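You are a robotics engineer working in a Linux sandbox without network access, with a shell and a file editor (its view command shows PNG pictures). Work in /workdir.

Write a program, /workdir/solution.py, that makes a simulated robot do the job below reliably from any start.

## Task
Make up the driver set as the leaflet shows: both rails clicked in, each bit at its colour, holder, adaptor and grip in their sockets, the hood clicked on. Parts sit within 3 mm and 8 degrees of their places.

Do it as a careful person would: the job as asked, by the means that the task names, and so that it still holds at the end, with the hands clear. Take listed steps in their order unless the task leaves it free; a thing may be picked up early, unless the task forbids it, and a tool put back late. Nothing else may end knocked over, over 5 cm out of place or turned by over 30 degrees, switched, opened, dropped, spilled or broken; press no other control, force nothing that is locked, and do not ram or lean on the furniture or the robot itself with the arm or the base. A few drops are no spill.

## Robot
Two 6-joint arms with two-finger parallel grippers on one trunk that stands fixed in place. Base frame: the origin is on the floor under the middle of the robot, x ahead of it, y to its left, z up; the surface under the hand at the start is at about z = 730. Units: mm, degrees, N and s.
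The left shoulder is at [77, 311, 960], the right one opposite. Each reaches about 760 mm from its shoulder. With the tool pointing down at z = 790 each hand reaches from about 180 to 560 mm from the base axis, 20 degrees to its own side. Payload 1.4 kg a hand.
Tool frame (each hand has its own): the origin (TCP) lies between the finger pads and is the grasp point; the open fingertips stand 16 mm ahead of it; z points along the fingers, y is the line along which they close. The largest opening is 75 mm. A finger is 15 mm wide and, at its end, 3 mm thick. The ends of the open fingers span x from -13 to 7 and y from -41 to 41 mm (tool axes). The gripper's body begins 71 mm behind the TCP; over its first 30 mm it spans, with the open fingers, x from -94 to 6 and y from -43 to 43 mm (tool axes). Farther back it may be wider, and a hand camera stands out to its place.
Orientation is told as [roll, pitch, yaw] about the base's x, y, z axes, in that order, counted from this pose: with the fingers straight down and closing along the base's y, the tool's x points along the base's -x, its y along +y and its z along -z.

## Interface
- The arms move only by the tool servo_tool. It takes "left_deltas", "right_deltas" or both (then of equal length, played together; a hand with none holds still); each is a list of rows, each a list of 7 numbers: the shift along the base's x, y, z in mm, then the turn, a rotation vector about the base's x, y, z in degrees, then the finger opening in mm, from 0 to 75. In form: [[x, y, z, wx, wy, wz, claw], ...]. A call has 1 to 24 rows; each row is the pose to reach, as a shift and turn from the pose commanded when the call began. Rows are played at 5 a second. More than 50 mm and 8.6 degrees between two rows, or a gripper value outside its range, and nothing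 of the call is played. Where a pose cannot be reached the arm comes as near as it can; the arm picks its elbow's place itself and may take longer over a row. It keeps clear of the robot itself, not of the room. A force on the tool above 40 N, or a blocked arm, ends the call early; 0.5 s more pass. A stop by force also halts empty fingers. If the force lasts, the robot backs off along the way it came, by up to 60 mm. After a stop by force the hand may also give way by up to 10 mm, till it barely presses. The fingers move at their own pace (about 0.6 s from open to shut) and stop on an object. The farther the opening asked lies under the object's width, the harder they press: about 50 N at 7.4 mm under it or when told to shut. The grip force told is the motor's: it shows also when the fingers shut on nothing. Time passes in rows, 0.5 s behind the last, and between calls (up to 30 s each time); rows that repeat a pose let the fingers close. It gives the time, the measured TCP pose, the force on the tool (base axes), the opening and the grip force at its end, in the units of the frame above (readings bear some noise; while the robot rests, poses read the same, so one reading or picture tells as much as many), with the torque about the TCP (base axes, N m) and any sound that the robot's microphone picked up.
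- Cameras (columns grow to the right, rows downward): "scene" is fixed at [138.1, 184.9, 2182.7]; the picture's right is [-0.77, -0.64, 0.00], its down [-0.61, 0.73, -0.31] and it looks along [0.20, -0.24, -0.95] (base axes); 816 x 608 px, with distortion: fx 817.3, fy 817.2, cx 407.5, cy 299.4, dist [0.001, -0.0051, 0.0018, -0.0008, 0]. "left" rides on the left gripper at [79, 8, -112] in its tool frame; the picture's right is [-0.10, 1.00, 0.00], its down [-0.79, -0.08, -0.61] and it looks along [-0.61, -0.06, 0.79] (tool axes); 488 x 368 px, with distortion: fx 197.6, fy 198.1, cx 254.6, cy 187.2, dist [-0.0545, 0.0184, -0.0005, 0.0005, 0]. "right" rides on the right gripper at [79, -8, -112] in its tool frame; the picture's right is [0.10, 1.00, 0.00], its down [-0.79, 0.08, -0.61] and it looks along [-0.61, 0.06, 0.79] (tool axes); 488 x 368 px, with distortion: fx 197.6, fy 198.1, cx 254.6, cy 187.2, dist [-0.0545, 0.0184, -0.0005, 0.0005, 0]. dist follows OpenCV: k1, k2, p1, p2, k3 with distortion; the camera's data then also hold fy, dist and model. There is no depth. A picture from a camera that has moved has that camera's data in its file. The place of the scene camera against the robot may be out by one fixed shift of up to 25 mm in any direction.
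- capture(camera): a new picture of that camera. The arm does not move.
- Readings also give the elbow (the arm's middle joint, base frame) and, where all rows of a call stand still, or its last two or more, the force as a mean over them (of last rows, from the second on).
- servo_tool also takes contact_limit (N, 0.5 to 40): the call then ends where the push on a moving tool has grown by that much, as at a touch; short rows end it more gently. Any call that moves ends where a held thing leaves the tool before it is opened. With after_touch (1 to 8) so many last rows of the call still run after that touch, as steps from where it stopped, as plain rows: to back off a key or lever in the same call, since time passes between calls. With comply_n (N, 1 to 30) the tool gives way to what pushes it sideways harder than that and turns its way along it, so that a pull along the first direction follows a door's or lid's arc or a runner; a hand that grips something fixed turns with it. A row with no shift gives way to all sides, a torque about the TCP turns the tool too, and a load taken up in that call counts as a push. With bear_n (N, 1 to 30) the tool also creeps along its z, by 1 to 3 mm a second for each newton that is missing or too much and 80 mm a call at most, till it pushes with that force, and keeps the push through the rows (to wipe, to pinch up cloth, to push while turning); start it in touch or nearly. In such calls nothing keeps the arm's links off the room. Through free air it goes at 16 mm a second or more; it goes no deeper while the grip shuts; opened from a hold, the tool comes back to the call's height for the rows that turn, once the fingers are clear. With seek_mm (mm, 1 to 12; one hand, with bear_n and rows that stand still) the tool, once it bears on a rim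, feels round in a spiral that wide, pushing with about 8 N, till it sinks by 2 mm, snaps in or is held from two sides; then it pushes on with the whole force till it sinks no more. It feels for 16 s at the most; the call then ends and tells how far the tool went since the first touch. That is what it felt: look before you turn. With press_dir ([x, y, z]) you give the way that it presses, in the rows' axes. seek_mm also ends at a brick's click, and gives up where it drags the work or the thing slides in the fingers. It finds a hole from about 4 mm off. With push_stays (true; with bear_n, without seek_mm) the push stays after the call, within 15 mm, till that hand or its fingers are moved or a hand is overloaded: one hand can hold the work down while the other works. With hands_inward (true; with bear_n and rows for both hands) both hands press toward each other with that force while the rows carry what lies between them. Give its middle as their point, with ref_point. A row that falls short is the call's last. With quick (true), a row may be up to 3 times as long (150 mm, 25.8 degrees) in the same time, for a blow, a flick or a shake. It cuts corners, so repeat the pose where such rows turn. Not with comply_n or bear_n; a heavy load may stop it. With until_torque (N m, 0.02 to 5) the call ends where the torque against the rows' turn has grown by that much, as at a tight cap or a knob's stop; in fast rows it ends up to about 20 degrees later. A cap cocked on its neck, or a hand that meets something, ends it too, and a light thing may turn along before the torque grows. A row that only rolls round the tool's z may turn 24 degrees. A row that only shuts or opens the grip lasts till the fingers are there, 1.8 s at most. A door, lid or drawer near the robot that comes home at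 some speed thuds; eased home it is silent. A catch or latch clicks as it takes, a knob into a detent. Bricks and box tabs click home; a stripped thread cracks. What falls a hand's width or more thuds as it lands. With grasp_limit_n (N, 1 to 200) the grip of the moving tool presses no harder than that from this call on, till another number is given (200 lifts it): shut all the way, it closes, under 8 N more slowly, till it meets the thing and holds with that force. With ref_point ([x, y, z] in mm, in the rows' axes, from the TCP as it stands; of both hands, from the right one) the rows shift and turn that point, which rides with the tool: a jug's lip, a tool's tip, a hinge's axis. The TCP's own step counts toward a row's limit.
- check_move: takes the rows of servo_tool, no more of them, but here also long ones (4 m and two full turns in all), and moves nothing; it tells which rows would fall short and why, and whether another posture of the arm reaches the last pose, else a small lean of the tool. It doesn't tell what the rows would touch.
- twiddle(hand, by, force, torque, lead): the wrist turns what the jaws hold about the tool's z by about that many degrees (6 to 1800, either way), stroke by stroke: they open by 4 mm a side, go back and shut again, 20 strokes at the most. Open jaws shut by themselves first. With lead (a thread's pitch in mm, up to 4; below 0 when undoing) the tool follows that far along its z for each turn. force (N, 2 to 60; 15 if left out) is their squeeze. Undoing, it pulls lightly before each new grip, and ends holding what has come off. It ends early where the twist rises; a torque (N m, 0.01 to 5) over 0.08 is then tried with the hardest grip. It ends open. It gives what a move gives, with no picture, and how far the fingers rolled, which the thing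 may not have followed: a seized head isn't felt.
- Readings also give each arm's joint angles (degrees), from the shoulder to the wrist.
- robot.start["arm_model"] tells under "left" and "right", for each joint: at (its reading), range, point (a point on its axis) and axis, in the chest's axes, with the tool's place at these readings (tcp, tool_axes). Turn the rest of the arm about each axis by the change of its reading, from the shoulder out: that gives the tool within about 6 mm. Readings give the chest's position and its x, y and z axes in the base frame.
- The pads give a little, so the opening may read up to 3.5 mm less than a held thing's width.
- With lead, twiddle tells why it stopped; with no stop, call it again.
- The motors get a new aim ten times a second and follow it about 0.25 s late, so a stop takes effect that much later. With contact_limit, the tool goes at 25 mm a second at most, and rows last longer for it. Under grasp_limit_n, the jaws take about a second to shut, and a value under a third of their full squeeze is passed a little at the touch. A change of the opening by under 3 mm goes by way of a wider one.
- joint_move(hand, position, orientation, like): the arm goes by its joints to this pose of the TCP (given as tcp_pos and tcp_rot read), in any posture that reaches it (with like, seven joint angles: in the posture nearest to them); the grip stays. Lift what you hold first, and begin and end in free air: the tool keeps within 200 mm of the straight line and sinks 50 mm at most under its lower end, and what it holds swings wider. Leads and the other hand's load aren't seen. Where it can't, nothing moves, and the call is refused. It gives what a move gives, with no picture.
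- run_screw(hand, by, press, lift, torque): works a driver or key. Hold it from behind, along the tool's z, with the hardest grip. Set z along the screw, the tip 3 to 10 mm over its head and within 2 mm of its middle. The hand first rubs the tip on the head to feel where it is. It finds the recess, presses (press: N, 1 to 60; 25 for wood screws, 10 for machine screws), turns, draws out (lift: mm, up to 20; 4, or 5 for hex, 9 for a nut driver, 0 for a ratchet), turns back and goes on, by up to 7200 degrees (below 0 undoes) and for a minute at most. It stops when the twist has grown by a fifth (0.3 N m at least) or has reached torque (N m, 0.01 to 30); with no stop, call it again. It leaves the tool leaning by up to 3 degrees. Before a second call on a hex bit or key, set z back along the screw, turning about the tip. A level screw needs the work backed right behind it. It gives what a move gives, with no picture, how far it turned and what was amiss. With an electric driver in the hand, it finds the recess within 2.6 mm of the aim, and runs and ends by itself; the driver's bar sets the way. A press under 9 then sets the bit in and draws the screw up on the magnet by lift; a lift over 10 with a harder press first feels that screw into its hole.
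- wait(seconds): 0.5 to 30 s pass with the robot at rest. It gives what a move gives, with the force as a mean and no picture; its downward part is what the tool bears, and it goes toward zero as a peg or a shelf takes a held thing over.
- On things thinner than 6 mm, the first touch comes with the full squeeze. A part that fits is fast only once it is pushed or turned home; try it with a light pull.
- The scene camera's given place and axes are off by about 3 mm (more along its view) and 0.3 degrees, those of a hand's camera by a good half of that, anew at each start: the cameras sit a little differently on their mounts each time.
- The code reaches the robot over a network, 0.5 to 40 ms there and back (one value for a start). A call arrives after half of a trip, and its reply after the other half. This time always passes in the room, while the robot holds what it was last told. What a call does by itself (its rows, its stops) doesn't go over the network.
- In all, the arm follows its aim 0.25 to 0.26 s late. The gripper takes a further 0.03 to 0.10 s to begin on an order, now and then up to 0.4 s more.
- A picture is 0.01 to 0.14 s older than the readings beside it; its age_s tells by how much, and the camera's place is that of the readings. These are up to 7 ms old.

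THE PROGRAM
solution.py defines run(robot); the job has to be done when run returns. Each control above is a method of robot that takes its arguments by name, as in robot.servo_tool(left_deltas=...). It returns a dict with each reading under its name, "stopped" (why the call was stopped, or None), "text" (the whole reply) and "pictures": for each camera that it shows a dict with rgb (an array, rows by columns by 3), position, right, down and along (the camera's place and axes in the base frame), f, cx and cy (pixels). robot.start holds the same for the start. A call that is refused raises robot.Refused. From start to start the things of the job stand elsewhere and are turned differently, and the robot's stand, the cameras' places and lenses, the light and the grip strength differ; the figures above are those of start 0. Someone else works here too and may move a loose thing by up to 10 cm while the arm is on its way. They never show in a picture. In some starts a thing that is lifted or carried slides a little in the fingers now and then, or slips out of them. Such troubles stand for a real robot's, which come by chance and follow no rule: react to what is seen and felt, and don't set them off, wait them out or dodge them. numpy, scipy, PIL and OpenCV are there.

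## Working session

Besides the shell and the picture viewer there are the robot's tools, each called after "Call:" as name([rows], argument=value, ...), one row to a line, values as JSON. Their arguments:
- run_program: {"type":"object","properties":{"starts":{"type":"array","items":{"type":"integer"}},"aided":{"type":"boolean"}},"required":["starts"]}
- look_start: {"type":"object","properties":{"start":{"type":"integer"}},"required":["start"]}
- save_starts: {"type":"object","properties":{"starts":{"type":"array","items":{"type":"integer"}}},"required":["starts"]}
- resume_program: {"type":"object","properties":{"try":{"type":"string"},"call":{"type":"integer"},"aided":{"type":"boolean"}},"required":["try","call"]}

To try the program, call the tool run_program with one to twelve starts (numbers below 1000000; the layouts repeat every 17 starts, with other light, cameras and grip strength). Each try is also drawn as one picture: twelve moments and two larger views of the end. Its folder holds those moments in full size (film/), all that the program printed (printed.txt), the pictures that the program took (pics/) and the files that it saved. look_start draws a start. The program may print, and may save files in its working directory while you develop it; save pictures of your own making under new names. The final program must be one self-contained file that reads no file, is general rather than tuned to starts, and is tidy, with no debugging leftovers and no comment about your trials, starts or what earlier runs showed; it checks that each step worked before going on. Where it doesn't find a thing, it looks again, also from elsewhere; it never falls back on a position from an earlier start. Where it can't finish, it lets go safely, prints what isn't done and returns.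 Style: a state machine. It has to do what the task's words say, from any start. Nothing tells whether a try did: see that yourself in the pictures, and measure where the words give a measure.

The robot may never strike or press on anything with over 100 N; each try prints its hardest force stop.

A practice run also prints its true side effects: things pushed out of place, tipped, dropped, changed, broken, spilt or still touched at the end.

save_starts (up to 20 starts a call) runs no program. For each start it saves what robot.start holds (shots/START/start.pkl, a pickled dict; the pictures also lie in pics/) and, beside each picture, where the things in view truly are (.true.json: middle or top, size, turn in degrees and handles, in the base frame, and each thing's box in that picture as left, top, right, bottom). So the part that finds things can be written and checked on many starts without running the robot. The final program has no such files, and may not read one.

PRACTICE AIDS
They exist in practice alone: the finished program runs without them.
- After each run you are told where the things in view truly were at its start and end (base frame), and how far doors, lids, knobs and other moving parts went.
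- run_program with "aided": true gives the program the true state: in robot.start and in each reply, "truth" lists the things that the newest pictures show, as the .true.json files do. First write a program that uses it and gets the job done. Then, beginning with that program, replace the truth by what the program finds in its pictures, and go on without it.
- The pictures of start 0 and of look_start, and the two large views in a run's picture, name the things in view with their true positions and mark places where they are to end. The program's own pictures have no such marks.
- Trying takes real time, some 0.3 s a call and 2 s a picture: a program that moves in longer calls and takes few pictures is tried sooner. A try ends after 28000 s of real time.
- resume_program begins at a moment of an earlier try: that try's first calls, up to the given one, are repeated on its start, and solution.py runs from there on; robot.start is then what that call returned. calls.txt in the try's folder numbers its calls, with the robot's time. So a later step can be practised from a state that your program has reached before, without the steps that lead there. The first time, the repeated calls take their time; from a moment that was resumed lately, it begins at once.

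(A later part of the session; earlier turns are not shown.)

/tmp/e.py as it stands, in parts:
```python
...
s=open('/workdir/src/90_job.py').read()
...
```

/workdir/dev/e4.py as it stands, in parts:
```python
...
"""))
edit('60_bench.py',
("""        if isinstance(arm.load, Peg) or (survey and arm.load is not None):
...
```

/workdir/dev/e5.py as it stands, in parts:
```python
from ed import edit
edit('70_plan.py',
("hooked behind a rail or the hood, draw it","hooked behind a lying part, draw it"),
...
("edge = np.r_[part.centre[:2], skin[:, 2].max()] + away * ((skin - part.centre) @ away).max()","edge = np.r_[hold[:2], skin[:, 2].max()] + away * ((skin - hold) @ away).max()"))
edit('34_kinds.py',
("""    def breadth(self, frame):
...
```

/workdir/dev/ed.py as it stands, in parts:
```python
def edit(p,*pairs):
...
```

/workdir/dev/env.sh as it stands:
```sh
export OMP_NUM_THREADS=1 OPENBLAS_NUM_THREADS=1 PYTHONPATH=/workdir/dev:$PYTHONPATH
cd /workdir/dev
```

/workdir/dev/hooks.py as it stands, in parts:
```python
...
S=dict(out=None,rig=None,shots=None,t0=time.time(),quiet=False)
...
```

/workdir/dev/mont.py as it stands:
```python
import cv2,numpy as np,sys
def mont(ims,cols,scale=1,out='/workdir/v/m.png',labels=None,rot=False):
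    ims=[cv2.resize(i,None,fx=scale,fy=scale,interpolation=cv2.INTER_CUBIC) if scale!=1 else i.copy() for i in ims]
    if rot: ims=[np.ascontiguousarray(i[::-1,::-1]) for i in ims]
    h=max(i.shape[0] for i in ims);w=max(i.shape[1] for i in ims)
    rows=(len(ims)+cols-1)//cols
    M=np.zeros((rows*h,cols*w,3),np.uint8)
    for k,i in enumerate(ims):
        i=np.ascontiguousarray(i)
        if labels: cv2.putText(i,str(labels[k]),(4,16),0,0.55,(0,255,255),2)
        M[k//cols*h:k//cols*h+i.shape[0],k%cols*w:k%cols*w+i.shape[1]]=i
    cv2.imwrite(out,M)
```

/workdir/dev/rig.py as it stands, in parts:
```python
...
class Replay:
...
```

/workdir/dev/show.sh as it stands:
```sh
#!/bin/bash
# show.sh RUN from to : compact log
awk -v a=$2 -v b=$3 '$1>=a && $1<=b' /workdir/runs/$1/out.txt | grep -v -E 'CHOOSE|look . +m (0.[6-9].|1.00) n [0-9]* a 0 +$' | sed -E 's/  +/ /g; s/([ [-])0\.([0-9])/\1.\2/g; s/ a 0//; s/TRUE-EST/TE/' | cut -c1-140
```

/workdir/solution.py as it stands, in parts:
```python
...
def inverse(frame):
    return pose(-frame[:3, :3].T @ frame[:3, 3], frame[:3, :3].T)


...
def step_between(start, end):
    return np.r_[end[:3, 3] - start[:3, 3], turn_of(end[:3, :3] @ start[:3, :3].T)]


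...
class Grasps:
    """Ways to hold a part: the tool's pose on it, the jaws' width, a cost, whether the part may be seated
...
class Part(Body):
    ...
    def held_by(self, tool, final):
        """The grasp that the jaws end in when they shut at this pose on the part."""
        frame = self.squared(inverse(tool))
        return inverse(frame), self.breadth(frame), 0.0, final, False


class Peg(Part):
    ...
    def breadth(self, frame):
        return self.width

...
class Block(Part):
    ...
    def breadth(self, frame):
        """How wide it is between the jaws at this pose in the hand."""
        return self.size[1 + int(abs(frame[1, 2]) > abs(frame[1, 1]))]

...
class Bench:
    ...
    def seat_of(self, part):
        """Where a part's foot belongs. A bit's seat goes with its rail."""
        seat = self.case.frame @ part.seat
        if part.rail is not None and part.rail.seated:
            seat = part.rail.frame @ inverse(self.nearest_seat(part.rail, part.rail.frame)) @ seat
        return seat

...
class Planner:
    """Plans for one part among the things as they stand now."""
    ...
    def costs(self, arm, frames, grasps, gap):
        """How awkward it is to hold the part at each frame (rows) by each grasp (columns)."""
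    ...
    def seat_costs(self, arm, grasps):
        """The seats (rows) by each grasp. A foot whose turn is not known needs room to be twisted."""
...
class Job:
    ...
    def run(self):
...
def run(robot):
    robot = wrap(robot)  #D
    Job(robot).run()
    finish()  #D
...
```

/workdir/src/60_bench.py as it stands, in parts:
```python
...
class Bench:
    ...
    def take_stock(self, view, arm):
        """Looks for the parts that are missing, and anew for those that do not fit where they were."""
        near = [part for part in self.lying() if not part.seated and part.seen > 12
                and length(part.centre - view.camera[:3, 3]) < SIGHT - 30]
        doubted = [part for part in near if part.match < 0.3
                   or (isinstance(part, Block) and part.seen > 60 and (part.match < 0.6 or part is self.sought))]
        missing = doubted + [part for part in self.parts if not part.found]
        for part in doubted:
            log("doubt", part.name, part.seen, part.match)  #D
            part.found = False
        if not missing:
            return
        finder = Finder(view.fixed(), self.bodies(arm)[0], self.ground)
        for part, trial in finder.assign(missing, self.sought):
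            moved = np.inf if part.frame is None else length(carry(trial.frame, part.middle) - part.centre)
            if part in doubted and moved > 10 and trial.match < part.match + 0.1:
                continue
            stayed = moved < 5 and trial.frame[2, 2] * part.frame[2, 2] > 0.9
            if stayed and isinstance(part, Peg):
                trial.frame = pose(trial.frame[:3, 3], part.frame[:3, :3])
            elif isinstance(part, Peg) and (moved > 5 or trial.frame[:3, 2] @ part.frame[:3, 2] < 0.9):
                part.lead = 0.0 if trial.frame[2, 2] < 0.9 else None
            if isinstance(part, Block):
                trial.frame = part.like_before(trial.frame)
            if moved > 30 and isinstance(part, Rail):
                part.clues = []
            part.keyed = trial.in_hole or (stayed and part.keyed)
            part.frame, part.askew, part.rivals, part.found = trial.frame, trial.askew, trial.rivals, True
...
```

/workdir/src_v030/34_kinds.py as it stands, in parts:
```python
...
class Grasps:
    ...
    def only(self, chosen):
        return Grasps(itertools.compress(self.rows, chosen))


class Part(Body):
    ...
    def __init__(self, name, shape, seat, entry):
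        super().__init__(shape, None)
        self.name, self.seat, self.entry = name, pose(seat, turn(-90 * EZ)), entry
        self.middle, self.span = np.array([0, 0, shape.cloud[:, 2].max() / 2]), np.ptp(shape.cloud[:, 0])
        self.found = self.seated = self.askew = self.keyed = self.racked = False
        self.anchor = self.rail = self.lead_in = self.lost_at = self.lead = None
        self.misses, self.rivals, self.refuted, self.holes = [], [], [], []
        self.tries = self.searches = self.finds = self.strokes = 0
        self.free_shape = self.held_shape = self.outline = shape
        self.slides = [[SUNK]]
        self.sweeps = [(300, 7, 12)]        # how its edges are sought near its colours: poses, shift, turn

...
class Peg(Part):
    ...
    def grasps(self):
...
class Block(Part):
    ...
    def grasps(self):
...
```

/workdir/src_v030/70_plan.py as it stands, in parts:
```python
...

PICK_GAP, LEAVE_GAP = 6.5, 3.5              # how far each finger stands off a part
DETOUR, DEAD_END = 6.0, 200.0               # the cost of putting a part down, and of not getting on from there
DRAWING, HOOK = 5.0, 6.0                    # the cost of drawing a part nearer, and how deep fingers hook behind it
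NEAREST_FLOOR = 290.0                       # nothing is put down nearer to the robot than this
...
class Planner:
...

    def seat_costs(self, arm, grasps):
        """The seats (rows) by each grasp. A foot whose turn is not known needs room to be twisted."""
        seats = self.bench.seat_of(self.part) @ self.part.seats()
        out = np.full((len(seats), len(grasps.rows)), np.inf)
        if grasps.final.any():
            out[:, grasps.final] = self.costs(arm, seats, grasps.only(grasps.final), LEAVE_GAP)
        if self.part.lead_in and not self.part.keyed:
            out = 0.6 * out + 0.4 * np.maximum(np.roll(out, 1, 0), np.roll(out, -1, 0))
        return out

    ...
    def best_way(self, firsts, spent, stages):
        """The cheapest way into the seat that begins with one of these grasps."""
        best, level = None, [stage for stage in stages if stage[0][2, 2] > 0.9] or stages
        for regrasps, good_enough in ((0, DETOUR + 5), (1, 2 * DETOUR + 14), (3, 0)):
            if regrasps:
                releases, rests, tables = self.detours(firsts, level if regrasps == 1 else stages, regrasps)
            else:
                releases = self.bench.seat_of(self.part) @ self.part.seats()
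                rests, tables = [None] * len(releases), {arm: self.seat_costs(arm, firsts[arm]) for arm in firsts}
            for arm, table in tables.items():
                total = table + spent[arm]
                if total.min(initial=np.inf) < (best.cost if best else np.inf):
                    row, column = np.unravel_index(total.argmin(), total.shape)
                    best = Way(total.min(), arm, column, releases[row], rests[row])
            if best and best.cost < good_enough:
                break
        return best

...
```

```bash
. /workdir/dev/env.sh; ./show.sh 039_start150 445 1090 | grep -E "shut|slid|way|SETBACK|found|pick|lifted|BACK_OFF|LET_GO|TE|ends" | awk '/TE/{ if (p=="TE") next; p="TE"; print; next} {p=""; print}' | grep -v lifted | cut -c1-120 | head -190
```

```text
455 shut 10.60 [11.5 .00 37.8]
457 look r m .93 n 600 held .54 TE [.80 .37 .08] tilt 1/1
457 way .59 seat l19 t0 [45.4]
459 look r m .89 n 733 held .61 TE [.33 -.16 -.18] tilt 0/0
495 LET_GO blue bit right
499 pick right l50 t0 True [29.5]
510 shut 10.30 [27.1 -.00 25.8]
512 look r m .95 n 351 held .35 TE [1.23 .13 .13] tilt 1/1
512 way 2.70 seat l50 t0 [115.9]
514 look r m .84 n 710 held .46 TE [2.2 .48 -.16] tilt 1/0
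531 LET_GO purple bit right
535 pick right l41 t0 True [31.7]
546 shut 10.60 [23.4 .00 37.2]
548 look r m .88 n 408 held .46 TE [1.7 2.4 .54] tilt 9/1
548 slid pink bit [-.64 -.01 -.70 -.00 -.00 -.00] .46 .56 33.80 33.80
548 way 1.38 seat l40 t0 [111.2]
550 look r m .92 n 738 held .50 TE [2.0 2.5 -.70] tilt 8/0
559 BACK_OFF pink bit right
562 look r m .92 n 744 held .60 TE [1.9 2.1 -.78] tilt 10/2
573 BACK_OFF pink bit right
576 look r m .91 n 728 held .62 TE [1.49 2.3 -.35] tilt 9/1
589 BACK_OFF pink bit right
591 way 1.38 seat l40 t0 [111.1]
594 look r m .91 n 738 held .52 TE [1.08 2.1 -.97] tilt 8/0
602 BACK_OFF pink bit right
605 look r m .89 n 778 held .55 TE [1.7 2.1 -.76] tilt 9/1
611 BACK_OFF pink bit right
614 look r m .90 n 782 held .55 TE [1.5 2.5 -.58] tilt 9/1
623 BACK_OFF pink bit right
625 way 1.17 seat l40 t0 [110.8]
628 look r m .92 n 733 held .52 TE [1.32 2.5 -.56] tilt 8/0
670 BACK_OFF pink bit right
673 look r m .90 n 788 held .58 TE [1.7 2.2 -.39] tilt 9/1
689 BACK_OFF pink bit right
691 SETBACK the part does not go in
694 look r m .92 n 691 held .53 TE [2.1 2.1 -.85] tilt 11/3
694 way 6.84 [-136.0 60.0 -10.0] l40 t0 [94.6]
696 look r m .79 n 876 held .61 TE [2.1 -1.7 .41] tilt 8/1
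700 LET_GO pink bit right
705 found pink bit [-162.2 63.7 -4.2] [-1.00 -.00 -.00] 1.35 .62 False False
705 ends pink bit .15 .67 .52 43.50 36.90
705 pick right l15 t0 False [127.7]
707 ends pink bit .44 .88 .59 31.60 37.30
714 shut 10.60 [-29.3 -.00 22.8]
716 look r m .77 n 925 held .32 TE [3.0 -.96 .41] tilt 90/90
716 ends pink bit .54 .33 .23 32.60 33.00
716 way 19.45 [-120.5 33.2 -4.0] l14 t0 [47.2]
718 look r m .81 n 580 held .30 TE [1.7 -3.2 .04] tilt 90/90
718 ends pink bit .53 .31 .32 32.60 32.00
720 look r m .74 n 340 held .14 TE [1.25 -2.9 .93] tilt 90/90
723 LET_GO pink bit right
728 found pink bit [-130.7 49.9 -3.9] [-1.00 -.00 .00] 1.23 .77 False False
728 ends pink bit .71 .73 .55 30.00 36.60
728 pick right l-32 t0 False [67.7]
731 ends pink bit .80 .73 .65 26.20 26.20
743 shut 10.80 [24.3 .00 29.5]
745 look r m .87 n 889 held .62 TE [.15 .18 -.33] tilt 90/90
745 ends pink bit 1.10 .62 .31 28.00 29.60
745 way 8.68 [-68.0 60.0 .00] l57 t0 [96.1]
748 look r m .88 n 786 held .56 TE [-.33 -.31 .06] tilt 0/0
748 ends pink bit 1.47 .64 .27 27.00 30.00
750 look r m .67 n 639 held .37 TE [-.90 -.48 -.04] tilt 1/1
753 LET_GO pink bit right
758 found pink bit [-68.8 59.6 24.7] [.00 .00 1.00] 1.21 .92 False False
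758 pick right l20 t0 True [85.4]
767 shut 10.60 [11.6 .00 38.4]
769 look r m .88 n 519 held .65 TE [.48 .42 -.11] tilt 0/1
769 ends pink bit 1.69 .72 .51 33.60 33.80
769 way .43 seat l20 t0 [38.4]
771 look r m .86 n 702 held .78 TE [-.09 -.28 -.17] tilt 1/1
771 ends pink bit 1.94 .84 .58 32.90 33.80
773 look r m .86 n 683 held .75 TE [.06 -.38 .10] tilt 0/0
806 LET_GO pink bit right
810 pick left l19 t0 True [41.3]
817 shut 10.30 [12.2 .00 38.8]
819 look l m .80 n 867 held .48 TE [.48 -.01 .13] tilt 1/1
819 slid white bit [-.33 -.01 -.92 .03 .00 -.01] .48 .60 35.20 33.20
819 way 6.04 [-136.0 60.0 -10.0] l19 t0 [49.7]
821 look l m .82 n 462 held .55 TE [.78 .07 -.46] tilt 1/1
825 LET_GO white bit left
830 found white bit [-146.4 91.3 -4.0] [-1.00 -.00 .00] 1.15 .69 False False
830 ends white bit .03 .67 .63 39.10 48.30
830 pick right l-32 t-15 False [44.7]
835 ends white bit .01 .71 .73 15.90 13.50
843 shut 10.80 [25.0 .00 33.3]
845 look r m .90 n 706 held .10 TE [-.36 2.9 1.33] tilt 89/90
845 ends white bit -.09 .13 .23 31.80 31.30
845 way 23.47 [-170.0 -51.0 -4.0] l-32 t-15 [50.0]
848 look r m .89 n 616 held .29 TE [.54 10.9 1.7] tilt 88/90
848 ends white bit .04 .30 .35 31.00 28.10
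850 look r m .61 n 279 held .24 TE [.56 9.3 1.9] tilt 88/91
852 LET_GO white bit right
860 found white bit [-173.1 -27.1 -4.0] [-1.00 .00 -.00] .94 .66 False False
860 ends white bit -.03 .65 .73 36.80 31.60
860 pick right l-32 t0 False [47.2]
863 ends white bit .12 .92 .83 27.10 26.20
868 shut 10.80 [24.1 -.00 30.2]
870 look r m .90 n 560 held .59 TE [.43 -.23 .91] tilt 90/90
870 ends white bit .44 .61 .29 25.40 25.40
870 way 8.46 [-68.0 60.0 .00] l56 t0 [98.5]
872 look r m .89 n 763 held .53 TE [-.01 .30 .64] tilt 1/1
872 ends white bit .75 .61 .30 25.40 25.40
874 look r m .67 n 708 held .41 TE [-.81 -.13 -.12] tilt 0/1
877 LET_GO white bit right
882 found white bit [-67.8 59.4 24.7] [.00 .00 1.00] 1.13 .92 False False
882 pick right l20 t0 True [65.1]
889 shut 10.60 [11.1 -.00 36.8]
891 look r m .92 n 825 held .38 TE [.85 -.49 .09] tilt 0/0
891 ends white bit .90 .39 .24 31.70 30.70
891 way 6.54 [-136.0 60.0 -10.0] l19 t0 [72.6]
893 look r m .85 n 740 held .36 TE [.48 -.92 .57] tilt 0/0
893 ends white bit 1.03 .38 .25 30.80 29.70
895 look r m .79 n 433 held .39 TE [.61 -.76 .63] tilt 0/0
896 LET_GO white bit right
901 found white bit [-136.2 58.7 14.8] [.00 .00 1.00] 1.04 .91 False False
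901 pick right l20 t0 True [130.6]
908 shut 10.60 [11.6 .00 37.0]
910 look r m .90 n 530 held .54 TE [1.06 1.08 -.73] tilt 1/1
910 ends white bit 1.11 .70 .62 34.20 33.40
910 slid white bit [-.38 -.29 -1.02 -.12 .00 .04] .54 .72 36.20 33.90
910 way 6.58 [-136.0 60.0 -10.0] l19 t0 [130.7]
912 look r m .89 n 523 held .80 TE [1.15 1.5 -2.3] tilt 0/0
912 ends white bit 1.28 .75 .58 33.20 33.70
914 look r m .73 n 337 held .74 TE [-.38 .83 -.82] tilt 0/0
916 LET_GO white bit right
921 found white bit [-138.5 62.5 14.7] [.00 .00 1.00] .91 .97 False False
921 pick right l20 t0 True [131.1]
930 shut 10.60 [11.5 .00 36.8]
932 look r m .89 n 548 held .79 TE [.85 -.08 -.28] tilt 0/0
932 ends white bit 1.39 .75 .64 34.90 33.40
932 way 6.58 [-136.0 60.0 -10.0] l19 t0 [131.1]
934 look r m .90 n 531 held .81 TE [.83 -.05 -.16] tilt 1/0
934 ends white bit 1.54 .76 .61 33.90 35.40
936 look r m .74 n 342 held .73 TE [.59 .39 .34] tilt 0/0
937 LET_GO white bit right
942 found white bit [-137.7 59.9 14.8] [.00 .00 1.00] .95 .98 False False
942 pick right l20 t0 True [131.1]
947 shut 10.60 [11.6 .00 36.4]
949 look r m .90 n 545 held .67 TE [.56 .53 -.58] tilt 0/0
949 ends white bit 1.64 .74 .65 34.20 33.40
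949 way 6.58 [-136.0 60.0 -10.0] l19 t0 [130.6]
951 look r m .89 n 546 held .64 TE [1.28 1.04 -.62] tilt 1/1
951 ends white bit 1.77 .72 .59 34.20 33.40
953 look r m .72 n 342 held .70 TE [-.20 .47 -.06] tilt 0/0
954 LET_GO white bit right
959 found white bit [-136.7 60.6 14.8] [.00 .00 1.00] .95 .97 False False
959 pick right l20 t0 True [130.7]
965 shut 10.60 [11.5 -.00 36.6]
967 look r m .90 n 550 held .67 TE [1.18 -.10 -.63] tilt 0/0
967 ends white bit 1.89 .74 .62 34.20 33.40
967 way 6.58 [-136.0 60.0 -10.0] l19 t0 [130.5]
969 look r m .89 n 546 held .65 TE [.47 .66 -.60] tilt 1/1
969 ends white bit 2.06 .68 .51 34.90 33.40
971 look r m .72 n 342 held .73 TE [.19 .81 .15] tilt 0/0
972 LET_GO white bit right
977 found white bit [-137.7 59.5 14.7] [.00 .00 1.00] .96 .97 False False
977 pick right l20 t0 True [131.1]
983 shut 10.60 [11.7 .00 36.7]
985 look r m .89 n 559 held .66 TE [1.28 -.40 -.22] tilt 1/1
985 ends white bit 2.15 .69 .60 35.20 33.40
985 way 6.58 [-136.0 60.0 -10.0] l19 t0 [130.0]
987 look r m .89 n 549 held .63 TE [1.20 .55 -.93] tilt 1/0
987 ends white bit 2.30 .73 .58 35.20 33.40
989 look r m .73 n 346 held .68 TE [.05 .84 .10] tilt 0/0
990 LET_GO white bit right
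995 found white bit [-136.7 60.0 14.7] [.00 .00 1.00] .96 .99 False False
995 pick right l20 t0 True [130.8]
1002 shut 10.60 [12.0 .00 36.7]
1004 look r m .90 n 545 held .73 TE [.74 -.58 -.98] tilt 0/0
1004 ends white bit 2.49 .77 .58 33.20 34.40
1004 way 6.58 [-136.0 60.0 -10.0] l19 t0 [131.0]
1006 look r m .90 n 537 held .75 TE [1.02 .32 -1.09] tilt 0/0
1006 ends white bit 2.68 .76 .57 33.20 34.40
1008 look r m .73 n 343 held .67 TE [-.37 .25 .46] tilt 0/0
1010 LET_GO white bit right
1015 found white bit [-136.8 59.7 14.7] [.00 .00 1.00] .93 .99 False False
1015 pick right l20 t0 True [130.9]
1021 shut 10.60 [11.3 .00 36.7]
1023 look r m .91 n 545 held .58 TE [.83 .62 -.92] tilt 1/1
1023 ends white bit 2.77 .62 .53 35.20 33.40
1023 way 6.54 [-136.0 60.0 -10.0] l19 t0 [129.8]
1025 look r m .89 n 539 held .65 TE [.90 .85 -.23] tilt 1/0
1025 ends white bit 2.90 .74 .61 33.90 34.70
1027 look r m .73 n 345 held .58 TE [.08 .80 .90] tilt 0/0
1028 LET_GO white bit right
1033 found white bit [-137.3 60.0 14.8] [.00 .00 1.00] .92 .98 False False
1033 pick right l20 t0 True [131.0]
1039 shut 10.60 [12.7 .00 37.9]
1041 look r m .90 n 559 held .64 TE [1.03 .82 -.78] tilt 0/0
1041 ends white bit 3.08 .73 .56 33.90 34.50
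```

```bash
. /workdir/dev/env.sh; cat > t87.py <<'E'
from lib import *
import hooks;hooks.S['quiet']=True
from rig import Replay,Halt
import solution as S
r=Replay(sys.argv[1],int(sys.argv[3]));hooks.S['rig']=r;job=S.Job(r)
od=S.Planner.delivery
def delivery(s,arm,final):
    w=od(s,arm,final)
    if r.n>=int(sys.argv[2]):
        p=s.part;act=S.Grasps([(S.inverse(p.frame),p.breadth(p.frame),0.,final,False)]);nom=S.Grasps([p.held_by(job.grasp_row[0],True)])
        print(r.n,p.name,arm.side,'keyed',p.keyed,'way',round(w.cost,2),w.rest is None,'diff',np.round(S.step_between(S.inverse(nom.tools[0]),p.frame),2))
        seats=s.bench.seat_of(p)@p.seats()
        for g in(nom,act): print('   ',np.round(s.costs(arm,seats,g,S.LEAVE_GAP)[:,0],1),np.round(s.seat_costs(arm,g).min(),2))
        sys.stdout.flush()
    return w
S.Planner.delivery=delivery
try: job.run()
except Halt as e: print(e)
E
(timeout 570 python3 t87.py 039_start153 330 420 > /tmp/a.txt 2>&1 &) ; timeout 570 python3 t87.py 039_start150 885 1045; cat /tmp/a.txt
```

```text
891 white bit right keyed False way 6.54 False diff [-1.04  0.03 -0.58 -0.28 -0.32 -0.72]
    [inf inf 2.  0.9 inf inf inf 1.7 inf inf 1.3 0.  1.1 inf inf inf inf inf] 0.54
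    [inf inf 2.4 0.9 inf inf inf 1.5 inf inf inf 0.  0.6 inf inf inf inf inf] inf
910 white bit right keyed False way 6.58 False diff [-0.88 -0.29 -1.37 -0.24 -0.3  -0.29]
    [inf 1.7 inf inf 1.4 0.  1.1 inf inf inf inf inf inf inf 2.1 0.9 inf inf] 0.57
    [inf inf inf inf inf 0.  1.  inf inf inf inf inf inf inf 2.3 1.  inf inf] inf
932 white bit right keyed False way 6.58 False diff [-0.58 -0.17 -0.47 -0.36 -0.08 -0.61]
    [inf 1.7 inf inf 1.4 0.  1.1 inf inf inf inf inf inf inf 2.  0.9 inf inf] 0.57
    [inf 1.7 inf inf inf 0.  1.  inf inf inf inf inf inf inf 2.4 1.  inf inf] inf
949 white bit right keyed False way 6.58 False diff [-0.48 -0.16 -0.92 -0.11 -0.13 -0.03]
    [inf 1.7 inf inf 1.4 0.  1.1 inf inf inf inf inf inf inf 2.  0.9 inf inf] 0.57
    [inf 1.7 inf inf inf 0.  1.1 inf inf inf inf inf inf inf 2.3 0.9 inf inf] inf
967 white bit right keyed False way 6.58 False diff [-0.58 -0.17 -0.69 -0.04 -0.1   0.16]
    [inf 1.7 inf inf 1.4 0.  1.1 inf inf inf inf inf inf inf 2.2 0.9 inf inf] 0.57
    [inf 1.7 inf inf inf 0.  1.1 inf inf inf inf inf inf inf 2.3 0.9 inf inf] inf
985 white bit right keyed False way 6.58 False diff [-0.42 -0.09 -0.67  0.25 -0.02  0.83]
    [inf 1.5 inf inf 1.4 0.  1.1 inf inf inf inf inf inf inf 2.  0.9 inf inf] 0.57
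    [inf 1.6 inf inf inf 0.  1.1 inf inf inf inf inf inf inf 2.  0.9 inf inf] inf
1004 white bit right keyed False way 6.58 False diff [-0.05 -0.19 -0.6  -0.23 -0.02 -0.  ]
    [inf 1.6 inf inf 1.4 0.  1.1 inf inf inf inf inf inf inf 2.2 0.9 inf inf] 0.57
    [inf 1.7 inf inf inf 0.  1.  inf inf inf inf inf inf inf 2.4 1.  inf inf] inf
1023 white bit right keyed False way 6.54 False diff [-0.9  -0.11 -0.71  0.06 -0.32  0.43]
    [inf 1.6 inf inf 1.3 0.  1.2 inf inf inf inf inf inf inf 2.2 0.9 inf inf] 0.54
    [inf 1.6 inf inf inf 0.  1.1 inf inf inf inf inf inf inf 2.2 0.9 inf inf] inf
1041 white bit right keyed False way 0.47 True diff [ 0.54 -0.11  0.52  0.14  0.21  0.66]
    [inf 1.5 inf inf 1.1 0.  1.1 inf inf inf inf inf inf inf 2.2 0.9 inf inf] 0.46
    [inf 1.4 inf inf 1.1 0.  1.2 inf inf inf inf inf inf inf 2.1 0.7 inf inf] 0.47
end at 1045
339 white bit left keyed True way 6.02 False diff [-0.28 -0.08  0.91  0.42 -0.25  1.28]
    [inf inf inf inf inf inf] inf
    [inf inf inf inf inf inf] inf
364 white bit right keyed False way 8.35 False diff [1.67 0.04 0.61 0.09 0.6  0.05]
    [inf inf inf inf 3.3 3.1 2.5 2.5 inf inf inf inf inf inf inf inf inf inf] 2.7
    [inf inf inf inf 3.3 3.1 2.5 2.5 inf inf inf inf inf inf inf inf inf inf] inf
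385 white bit right keyed False way 0.53 True diff [ 0.2   0.08  0.25  0.   -0.21 -0.1 ]
    [inf 1.6 inf inf 1.  0.  0.6 inf inf inf inf inf inf inf 1.9 0.7 inf inf] 0.41
    [inf 1.2 inf inf 1.3 0.  0.6 inf inf inf inf inf inf inf 1.4 0.5 0.7 inf] 0.53
end at 420
```

```bash
. /workdir/dev/env.sh; python3 - <<'E'
from ed import edit
edit('70_plan.py',('''PICK_GAP, LEAVE_GAP = 6.5, 3.5              # how far each finger stands off a part
''','''PICK_GAP, LEAVE_GAP = 6.5, 3.5              # how far each finger stands off a part
TIGHT_GAP = 1.5                             # what will do at the seat for a grasp that has turned out a little off
'''),('''    def seat_costs(self, arm, grasps):
''','''    def seat_costs(self, arm, grasps, gaps=(LEAVE_GAP,)):
'''),('''            out[:, grasps.final] = self.costs(arm, seats, grasps.only(grasps.final), LEAVE_GAP)
''','''            out[:, grasps.final] = np.min([self.costs(arm, seats, grasps.only(grasps.final), gap)
                                           + 1.5 * (LEAVE_GAP - gap) for gap in gaps], axis=0)
'''),('''                releases = self.bench.seat_of(self.part) @ self.part.seats()
                rests, tables = [None] * len(releases), {arm: self.seat_costs(arm, firsts[arm]) for arm in firsts}
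''','''                releases = self.bench.seat_of(self.part) @ self.part.seats()
                gaps = (LEAVE_GAP, TIGHT_GAP) if self.part.on_hand else (LEAVE_GAP,)
                rests, tables = [None] * len(releases), {arm: self.seat_costs(arm, firsts[arm], gaps) for arm in firsts}
'''))
E
cd ..; python3 build.py; cd dev; ./show.sh 039_start151 1 182 | grep -E "found|doubt|FIND|face|SETBACK|pick|shut|floor|EXAM" | cut -c1-130; echo; ./show.sh 039_start149 336 365 | cut -c1-130; cat ../src/36_finder.py
```

```text
2572 lines
8 found white bit [39.9 300.3 24.7] [.00 .00 1.00] 1.09 .99 False True
8 found blue bit [-20.0 180.1 24.7] [-.00 .00 1.00] .90 .94 False True
8 found pink bit [-20.1 260.0 24.7] [.00 .00 1.00] 1.01 .88 False True
8 found purple bit [39.8 220.4 24.7] [.00 .00 1.00] 1.03 .86 False True
8 found orange bit [-20.1 219.9 24.7] [.00 .00 1.00] .79 .83 False True
8 found yellow bit [40.3 180.2 24.8] [.00 -.00 1.00] .86 .76 False True
8 found green bit [-20.5 300.2 24.7] [.00 -.00 1.00] 1.03 .56 False True
8 found red bit [40.0 260.2 24.7] [.00 .00 1.00] .64 .55 False True
15 found rail [173.2 65.8 7.0] [-.00 .00 1.00] .79 .86 False False
15 face [.00 -.00 1.00] .58 .76
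17 found hood [127.1 -237.8 30.0] [-.00 -.00 1.00] 1.49 .91 False False
19 found holder [-35.0 -234.9 27.0] [-.00 .00 1.00] .15 .94 False True
19 found adaptor [8.1 -158.1 22.4] [-.00 .00 1.00] 1.36 .90 False False
23 found grip [-79.9 -326.7 25.0] [.00 -.00 1.00] .56 .63 False False
23 FIND rail None
51 face [-.74 .67 .00] .52 .07
90 pick right l40 t0 True [28.0]
94 doubt rail 135.00 .75
94 found rail [173.4 65.6 7.0] [-.00 -.00 1.00] .99 .76 False False
94 face [-.00 .00 1.00] .61 1.08
94 FIND rail right
98 face [-.74 .67 -.00] .40 .05
112 face [-.74 .67 .00] .53 .07
156 FIND rail right
158 face [-.75 .67 .00] .48 .02
162 found rail [192.5 -27.5 3.0] [.06 .33 .94] .52 .85 True False
162 face [.34 .02 .94] .42 .45
162 face [-.91 -.23 .33] .78 .04
162 face [-.74 .67 .00] .41 .06
162 pick right l4 t-41 False [61.2]
165 doubt rail 132.00 .67
165 doubt hood 92.00 .47
165 face [-.91 -.25 .32] .58 .03
165 pick right l22 t39 False [51.9]
168 doubt rail 177.00 .66
171 floor -8.61 1.20 [-4.5 -.40 8.2]
172 floor -.52 .68 [-4.0 -.70 6.1]
175 shut .00 [30.0 -7.0 -3.3]
175 SETBACK the jaws are empty
177 FIND rail right
179 found rail [210.8 -23.3 -1.9] [-.00 1.00 -.00] 1.27 .74 False False
179 face [-.98 -.21 .00] .76 .04
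179 face [.00 .00 1.00] .63 .02
179 pick right l20 t28 False [16.8]
181 doubt rail 114.00 .79
181 found rail [210.7 -22.3 -1.9] [-.00 1.00 -.00] .50 .79 False False
181 face [.00 .00 1.00] .81 .03

339 check white bit [1.33 -.06 -.46 .09] 34.50 .57
339 APPROACH holder left
339 pick right l19 t0 True [54.7]
343 doubt holder 26.25 .27
343 FIND holder right
343 SURVEY holder right
345 found holder [-35.2 -235.0 27.0] [-.00 .00 1.00] .27 .94 False True
345 APPROACH holder right
345 pick right l19 t0 True [54.4]
347 doubt holder 26.65 .29
347 FIND holder right
347 SURVEY holder right
349 SURVEY holder right
351 found holder [-35.1 -235.1 27.0] [-.00 .00 1.00] .14 .96 False True
351 APPROACH holder right
351 pick right l19 t0 True [54.6]
353 doubt holder 26.65 .28
353 FIND holder right
353 SURVEY holder right
355 found holder [-35.2 -235.3 27.0] [-.00 .00 1.00] .39 .94 False True
355 APPROACH holder right
355 pick right l19 t0 True [54.7]
357 doubt holder 28.30 .26
357 FIND holder right
357 SURVEY holder right
360 SURVEY holder right
362 found holder [-35.1 -234.9 27.0] [.00 .00 1.00] .58 .95 False True
362 APPROACH holder right
362 pick right l19 t0 True [46.1]
364 GRASP holder right


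# ---------------------------------------------------------------------------------------------
# Finding parts: first by colours that nothing known explains, then by their edges.
# ---------------------------------------------------------------------------------------------

SIGHT, CLOSE_SIGHT = 300.0, 250.0           # how far off a part is made out on open ground, and among other things
WORK_WIDTH = 490.0                          # to either side of the board's middle; other things stand beyond
LEANING_PLAY = np.array([2, 2, 1, 3, 3, 3])
LENIENT = np.float32([0.7, 0.55, 0.55, 0.55])       # a part's colours are less sure than the background's


def tones(colours):
    """Colours as brightness and tint, scaled so that 1 is a plain difference."""
    colours = np.float32(colours) + 10
    total = colours.sum(-1, keepdims=True)
    return np.concatenate([np.log(total) / 0.4, colours / total / 0.035], -1)


def apart(these, those):
    gap = these - those
    return np.sqrt(np.einsum("...c,...c->...", gap, gap))


def colour_gain(view, bodies):
    """How the camera renders each colour, told by the board's wood."""
    grid = lattice(*(range(0, size, 6) for size in view.valid.shape[::-1]))[None]
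    wood = view.inside(grid) & (np.abs(view.cast(bodies, grid)[0] - WOOD) < 1).all(-1)
    return np.median(view.read(grid)[wood], axis=0) / WOOD if wood.sum() > 30 else np.ones(3)


def presence(view, bodies, body, gain):
    """How much more the picture's colours are those of a body than those of what lies behind it."""
    pixels = view.project(carry(body.frame, body.shape.cloud))
    grid = lattice(*np.linspace(pixels.min(0), pixels.max(0), 25).T)[None]
    own, _, owner, trust = view.cast(bodies + [body], grid)
    mine = (owner == len(bodies)) & view.inside(grid) & (trust > 0.12)
    shown, own, behind = (tones(colours[mine]) for colours in (view.read(grid) / gain, own, view.cast(bodies, grid)[0]))
    return np.sum(apart(shown, behind).clip(0, 3) - apart(shown * LENIENT, own * LENIENT).clip(0, 3)) / (len(own) + 1)


class Finder:
    """What one view shows besides the known bodies, of which the board is the first."""

    def __init__(self, view, bodies, ground):
        self.view, self.bodies, self.ground, self.top = view, list(bodies), ground, bodies[0].frame[2, 3]
        self.filled = []                    # the holes in which parts have been found
        rows, columns = view.valid.shape
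        self.grid = np.stack(np.meshgrid(np.arange(0, columns, 2.0), np.arange(0, rows, 2.0)), -1)
        drawn, _, owner, _ = view.cast(bodies, self.grid)
        soft = cv2.GaussianBlur(view.image, (0, 0), 0.7)
        coarse, valid = soft[::2, ::2], view.valid[::2, ::2]
        gain = colour_gain(view, bodies)
        table = valid & (owner < 0) & (apart(tones(coarse / gain), tones(UNKNOWN)) < 2)
        if table.sum() > 300:
            drawn[owner < 0] = np.median(coarse[table], axis=0) / gain
        self.tones, self.unlikes = tones(soft / gain), {}
        self.odd = apart(self.tones, tones(cv2.medianBlur(np.uint8(soft), 61) / gain))
        expected = tones(np.pad(drawn.repeat(2, 0).repeat(2, 1), ((2, 2), (2, 2), (0, 0)), "edge"))
        for down, right in itertools.product((0, 2, 4), repeat=2):
            self.odd = np.minimum(self.odd, apart(self.tones, expected[down:down + rows, right:right + columns]))
        self.open = view.valid & ~self.widened(np.isin(owner, [k for k, body in enumerate(bodies) if body.on_hand]))
        solid = [k for k, body in enumerate(bodies) if isinstance(body, Part) and body.shape.bulk == body.shape.pieces]
        self.odd[self.widened(np.isin(owner, solid) | (apart(drawn, LABEL) < 1))] = 0
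        self.known = Edges(view, bodies, 2.0)
        offset, alike = self.known.match(view, 2.0)
        self.confirmed = (alike > 0.6) & (np.abs(offset) < 1.2)
        explained = np.zeros((rows, columns), np.uint8)
        explained[tuple(np.round(self.known.pixels[self.confirmed]).astype(int).T[::-1])] = 1
        self.rest = copy.copy(view)         # the view without the edges that are explained
        self.rest.blurred = {1.5: view.slopes(1.5) * (1 - cv2.dilate(explained, np.ones((5, 5))))[..., None]}

    def widened(self, mask):
        """A mask on the coarse grid, as one on the picture with a small rim."""
        rows, columns = self.view.valid.shape
        return cv2.dilate(np.uint8(mask), np.ones((3, 3))).repeat(2, 0).repeat(2, 1)[:rows, :columns] > 0

    def unlike(self, colour):
        if tuple(colour) not in self.unlikes:
            self.unlikes[tuple(colour)] = apart(self.tones * LENIENT, tones(colour) * LENIENT).clip(0.6)
        return self.unlikes[tuple(colour)]

    def speaks_for(self, piece):
        """How much each pixel speaks for this piece. A thin red one shows only as a line of its tint."""
        if np.ptp(piece.corners, axis=0).min() < 2.5:
            line = cv2.morphologyEx(self.tones[..., 1] - self.tones[..., 2], cv2.MORPH_TOPHAT, np.ones((7, 7)))
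            return cv2.dilate(3 * line * (self.odd > 0.25) - 1, np.ones((3, 3)))
        return np.minimum(self.odd, 2.5) - np.minimum(self.unlike(piece.colours[0]), self.unlike(piece.colours[-1]))

    def evidence(self, part):
        """Points inside the part, their pieces and weights, and each piece's picture of what speaks for it."""
        pieces = [piece for piece in part.shape.pieces if piece.trust > 0.5 and np.ptp(piece.corners, axis=0).min() > 1]
        samples = [piece.samples() for piece in pieces]
        which = np.repeat(np.arange(len(pieces)), [len(points) for points in samples])
        weights = np.array([1.0 + (np.ptp(piece.corners, axis=0)[:2].min() > 11) for piece in pieces])[which]
        maps = np.clip([self.speaks_for(piece) for piece in pieces], -1, 1.5) * self.open
        return np.vstack(samples), which, weights / weights.sum(), maps

    def likeness(self, evidence, frames):
        """How well the colours fit the part at each frame, as far as it is in sight."""
        points, which, weights, maps = evidence
        pixels = self.view.pixels(carry_each(inverse(self.view.camera) @ frames, points))
        at = np.clip(pixels + 0.5, 0, np.float32(self.open.shape[::-1]) - 1).astype(np.int32)
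        return maps[which, at[..., 1], at[..., 0]] @ weights / (self.open[at[..., 1], at[..., 0]] @ weights).clip(0.6)

    def guesses(self, part, evidence, floors):
        """The part in each of its rests at each pixel that has its colours."""
        points, which, weights, maps = evidence
        main = np.bincount(which, weights).argmax()
        anchor = points[which == main].mean(0)
        strength = cv2.blur(maps[main].clip(0), (5, 5))[::2, ::2]
        rays = self.view.ground(self.grid, self.top + anchor[2] / 2) - self.view.camera[:3, 3]
        strength[(np.linalg.norm(rays, axis=-1) > SIGHT + 25) | (rays @ self.view.camera[:3, 2] < 0)] = 0
        pixels = self.grid[strength > max(0.15, np.sort(strength, axis=None)[-600])]
        for (rest, headings), (floor, within) in itertools.product(part.rests, floors):
            held = carry(rest, anchor)
            places = self.view.ground(pixels, self.top + floor + held[2]) - EZ * held[2]
            places = places[(np.abs(self.ground.under(places) - self.top - floor) < within)
                            & (np.abs(places[:, 1] - self.bodies[0].frame[1, 3]) < WORK_WIDTH)]
            for some in np.array_split(places, len(places) * len(headings) // 4000 + 1) if len(places) else []:
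                yield level_poses(some, headings) @ shifted(rest, -held * (1, 1, 0))

    @staticmethod
    def around(part, frame, count, shift, spin):
        """Poses spread evenly about this one: shifted on the floor, along and across, and turned if that shows."""
        centre, shows = carry(frame, part.middle), np.ptp(part.rests[0][1]) > 0 or frame[2, 2] < 0.9
        steps = (2 * qmc.Halton(3, scramble=False).random(count) - 1) * (*np.broadcast_to(shift, 2), spin * shows)
        turns = pose(centre) @ level_poses([(0, 0, 0)], steps[:, 2]) @ pose(-centre)
        return shifted(turns @ frame, steps * (1, 1, 0) @ turn(EZ * azimuth(frame[:, 0])).T)

    def leaning(self, part, frame):
        """The poses near this one in which the part would lean on uneven ground and that fit the edges best."""
        trial = Body(part.outline, frame)
        for count, shift, spin in ((110, 13, 14), (50, 4, 5)):
            level = nudged(trial.frame, np.r_[0, 0, 0, np.degrees(np.cross(trial.frame[:3, :3] @ frame[2, :3], EZ))])
            laid = np.array([self.ground.laid(part, some) for some in self.around(part, level, count, shift, spin)])
            laid = laid[laid[:, 2, :3] @ frame[2, :3] < 0.999]
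            if not len(laid):
                return []
            trial.frame = laid[len(laid) // 2]
            frames = np.concatenate([self.around(part, some, 20, shift / 4, spin / 4) for some in laid])
            sweep(self.rest, [trial], trial, frames, 1.5)
        return part.doubles(trial.frame)

    def drop(self, part, frame):
        """How far this pose is from one in which the part would rest."""
        here, laid = carry_each(np.array([frame, self.ground.laid(part, frame)]), part.shape.cloud)
        return np.abs(here - laid)[:, 2].mean()

    def settle(self, part, start, evidence, in_hole=False, askew=False):
        """Fits the part from this pose and tells the merit of the fit."""
        trial = Body(part.shape, start, LEANING_PLAY if askew else part.resting_play(start, 0.7 if in_hole else 3, 6))
        scene = [body.backdrop() for body in self.bodies] + [trial]
        if not in_hole:
            search(self.view, scene, trial, rounds=(2.0, 1.2))
        fit([self.view], scene, (2.5, 1.5))
        if askew and trial.match > 0.5:     # one view leaves its depth open: it is where it would rest
            ray = unit(carry(trial.frame, part.middle) - self.view.camera[:3, 3])
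            trial.frame = min((shifted(trial.frame, ray * depth) for depth in range(-9, 16, 3)),
                              key=lambda frame: self.drop(part, frame))
            fit([self.view], scene, (2.5, 1.5))
        cloud, trial.centre = carry(trial.frame, part.shape.cloud), carry(trial.frame, part.middle)
        trial.in_hole, trial.askew, trial.rivals = in_hole, askew, []
        trial.among = not in_hole and self.ground.under(cloud[cloud[:, 2] < cloud[:, 2].min() + 5]).max() > self.top + 4
        trial.colour = self.likeness(evidence, trial.frame[None])[0]
        drop = 0 if in_hole else self.drop(part, trial.frame)
        oddity = 0.08 * askew + 0.05 * (1 - start[2, 2]) + np.clip((drop - 1.5) / 10, 0, 0.45)
        trial.merit = trial.match + min(len(evidence[0]) / 50, 0.5) * np.clip(trial.colour, in_hole - 1, 1) - oddity
        trial.rank = trial.merit + 0.3 * np.log1p(trial.seen * trial.match) - 0.3 * askew
        trial.credible = self.credible(part, trial)
        return trial

    def credible(self, part, trial):
        """Whether the fit is good, near and in plain sight, and the edges that it would hide are hidden indeed."""
        cloud = carry(trial.frame, part.shape.cloud)
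        pixels = np.clip(self.view.project(cloud) + 0.5, 0, np.array(self.open.shape[::-1]) - 1).astype(int)
        trial.sight = self.open[pixels[:, 1], pixels[:, 0]].mean()
        reach = length(cloud.mean(0) - self.view.camera[:3, 3])
        hidden = np.all([self.view.cast([trial], self.known.pixels + side * self.known.across)[2] == 0
                         for side in (-2, 2)], axis=0) if len(self.confirmed) else []
        trial.through = 0 if trial.in_hole else self.confirmed[hidden].sum() / (np.sum(hidden) + 4 + trial.seen / 10)
        trial.reach = reach  #D
        if trial.among and (trial.through > 0.25 or reach > CLOSE_SIGHT or trial.seen < 20):
            return False
        return (trial.sight > 0.7 and reach < SIGHT and trial.seen > 8
                and trial.match > 0.25 + min(trial.seen, 100) / 300 and trial.merit > 0.7
                and (trial.through < 0.35 or trial.match > 0.8 or trial.merit > 1.1))

    def in_holes(self, part):
        """The best fit of a part in the holes that are meant for it, or of a block that has fallen in its own seat."""
        holes = [self.bodies[0].frame @ pose(hole + (0,), part.seat[:3, :3]) for hole in part.holes]
        if isinstance(part, Block) and part.lost_at is not None:
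            holes = [self.bodies[1].frame @ part.seat]
        holes = np.array([hole for hole in holes if all(length(hole[:3, 3] - foot) > 4 for foot in self.filled)])
        if not len(holes):
            return None
        evidence, near = self.evidence(part), self.view.inside(self.view.project(holes[:, :3, 3]))
        scores = np.where(near, self.likeness(evidence, holes), -9)
        enough = 0.2 if part.lead_in and len(evidence[0]) > 15 else -2          # few points tell nothing against it
        trials = [self.settle(part, hole, evidence, True) for hole in holes[scores > enough]]
        return max((trial for trial in trials if trial.credible), key=lambda trial: trial.merit, default=None)

    def candidates(self, part, evidence, anywhere):
        """Poses at the places that have the part's colours, with a score for colours and edges."""
        batches = list(self.guesses(part, evidence, [(-BOARD_THICK, 2), (0, 4)] + [(9, 6)] * anywhere))
        if not batches:
            return
        frames, scores = np.concatenate(batches), np.concatenate([self.likeness(evidence, some) for some in batches])
        centres, others = carry_each(frames, [part.middle])[:, 0], [body.backdrop() for body in self.bodies[:2]]
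        for _ in range(50 if anywhere else 20):
            k = scores.argmax()
            if scores[k] < 0.12:
                break
            trial = Body(part.outline, frames[k])
            for count, shift, spin in part.sweeps:
                nearby = self.around(part, trial.frame, count, shift, spin)
                edges = sweep(self.rest, others + [trial], trial, nearby, 1.5)
            yield edges + 0.25 * min(self.likeness(evidence, trial.frame[None])[0], 1), trial.frame
            alike = (np.abs(frames[:, 2, 2] - frames[k, 2, 2]) < 0.5) | isinstance(part, Block)
            scores[alike & (np.linalg.norm(centres - centres[k], axis=1) < 14)] = -1

    def fits_on_floors(self, part, evidence, anywhere):
        """Fits from the best candidates; near uneven ground also askew."""
        ranked = sorted(self.candidates(part, evidence, anywhere), key=lambda pair: -pair[0])
        centres = carry_each(np.reshape([frame for _, frame in ranked], (-1, 4, 4)), [part.middle])
        twins = np.tril(np.linalg.norm(centres - centres[:, 0], axis=2) < 4, -1).any(1)
        for score, frame in list(itertools.compress(ranked, ~twins))[:6 if anywhere else 3]:
            if score < 0.6 * ranked[0][0]:
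                break
            trials = [self.settle(part, start, evidence) for start in part.doubles(frame)]
            cloud = carry(frame, part.shape.cloud)
            floor = cloud[:, 2].min()
            around = self.ground.under(cloud[cloud[:, 2] < floor + 5, None] + lattice((-8, 0, 8), (-8, 0, 8), [0]))
            if np.abs(around - floor).max() > 4 and 0.3 < max(trial.match for trial in trials) < 0.85:
                trials += [self.settle(part, start, evidence, askew=True) for start in self.leaning(part, frame)]
            yield from trials

    def on_floors(self, part, anywhere=False):
        """The best fit of a part on the table or the board, or also on what stands there.
        Its rivals, the poses that fit nearly as well, are tried first in the next view, each with its handicap."""
        if part.racked and not anywhere:
            return None
        evidence = self.evidence(part)
        trials = [self.settle(part, frame, evidence, askew=askew) for frame, askew, _ in part.rivals]
        for trial, (*_, handicap) in zip(trials, part.rivals):
            trial.rank += (0.6 - handicap) / 2
        if isinstance(part, Peg) and trials:
            trials += [self.settle(part, frame, evidence, askew=trials[0].askew)
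                       for frame in part.doubles(trials[0].frame)[1:]]
        if not any(trial.credible and trial.match > 0.68 and not trial.askew for trial in trials):
            trials += self.fits_on_floors(part, evidence, anywhere)
        trials.sort(key=lambda trial: -trial.rank)
        best = next((trial for trial in trials if trial.credible and (anywhere or not trial.among)), None)
        near = [trial for trial in trials if best and length(trial.centre - best.centre) < 30]
        if not near or (near[0] is not best and length(step_between(near[0].frame, best.frame)) > 8):
            return None
        if isinstance(part, Peg) and trials[0].rank > near[0].rank + 0.25:
            return None
        for trial in near:
            if trial.rank > best.rank - 0.6 and len(best.rivals) < 8 and all(
                    length(step_between(trial.frame, rival[0])) > 8 for rival in best.rivals):
                best.rivals.append((trial.frame, trial.askew, best.rank - trial.rank))
        return best

    def assign(self, parts, sought=None):
        """The parts that this view shows, each with its fit. The surest has the first claim to a place."""
        parts = list(parts)
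        for spot in (self.in_holes, lambda part: self.on_floors(part, part is sought)):
            fits = {part: spot(part) for part in parts}
            while any(fits.values()):
                part = max((part for part in fits if fits[part]),
                           key=lambda part: fits[part].merit - part.refuted_at(fits[part].centre))
                best = fits.pop(part)
                parts.remove(part)
                yield part, best
                covered = self.widened(self.view.cast([best], self.grid)[2] == 0)
                self.odd[covered] = 0
                self.bodies.append(best)
                self.filled.append(best.frame[:3, 3])
                for other, trial in fits.items():
                    if trial and covered[self.widened(self.view.cast([trial], self.grid)[2] == 0)].any():
                        fits[other] = spot(other)
```

```bash
. /workdir/dev/env.sh; python3 - <<'E'
from ed import edit
edit('60_bench.py',('''        doubted = [part for part in near if part.match < 0.3
''','''        doubted = [part for part in near if part.match < 0.3 / (1 + part.false_alarms)
'''),('''            if stayed and isinstance(part, Peg):
''','''            part.false_alarms = stayed * (part.false_alarms + (part not in doubted and part.searches > 0))
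            if stayed and isinstance(part, Peg):
'''))
edit('34_kinds.py',('''        self.tries = self.searches = self.finds = self.strokes = 0
''','''        self.tries = self.searches = self.finds = self.strokes = self.false_alarms = 0
'''))
E
grep -E " look" ../runs/039_start151/out.txt | head -48 | awk '{printf "%s%s ", $1,$3}'; echo; python3 ds.py 039_start151 '[15,17,25,27,94,96,158,160,162]' 1.0 3; for r in $(ls -d ../runs/0[23]*_start* | awk -F start '$2%17==15'); do echo $r $(grep -m3 -E "found rail|FIND rail" $r/out.txt | cut -c1-45); done
```

```text
8l 15r 17r 19r 21r 23r 25r 27r 30l 33r 35r 37r 39r 41r 43r 45r 47r 49r 51r 53r 55r 58l 60l 63r 65r 67r 69r 71r 74l 76l 79r 82l 85r 87r 90l 94r 96r 98r 100r 102r 104r 106r 108r 110r 112r 114r 117l 120r 
../runs/021_start15 15 found rail [173.1 65.6 7.1] [0.00 0.00 1.0 15 found rail [184.6 -23.9 5.5] [0.02 0.59 0. 25 found rail [173.4 65.3 7.0] [-0.00 -0.00 1
../runs/022_start15 15 found rail [173.2 65.8 7.0] [-0.00 -0.00 1 15 found rail [183.7 -23.3 6.2] [0.02 0.58 0. 17 found rail [188.6 -29.1 6.9] [0.13 0.36 0.
../runs/024_start15 15 found rail [173.3 65.4 7.0] [-0.00 0.00 1. 15 found rail [190.4 -27.6 5.1] [0.10 0.34 0. 25 found rail [173.3 65.5 7.0] [-0.00 0.00 1.
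../runs/028_start32 15 found rail [173.2 65.5 7.0] [0.00 -0.00 1. 17 found rail [199.3 -26.6 -2.9] [0.00 -0.00 25 found rail [173.4 65.6 6.9] [0.00 -0.00 1.
../runs/030_start66 15 found rail [173.3 65.7 7.0] [-0.00 -0.00 1 17 found rail [197.3 -28.6 -2.0] [-0.00 -1.00 34 found rail [173.3 65.4 7.0] [0.00 -0.00 1.
../runs/034_start83 15 found rail [173.4 65.8 7.0] [-0.00 -0.00 1 17 found rail [192.4 -27.7 2.4] [-0.02 0.45 0 25 found rail [173.3 65.4 6.9] [-0.00 -0.00 1
../runs/037_start134 10 found rail [173.1 66.0 7.0] [-0.00 0.00 1. 24 FIND rail None 26 found rail [191.4 -30.0 4.9] [0.10 0.32 0.
../runs/039_start151 15 found rail [173.2 65.8 7.0] [-0.00 0.00 1. 23 FIND rail None 94 found rail [173.4 65.6 7.0] [-0.00 -0.00 1
```

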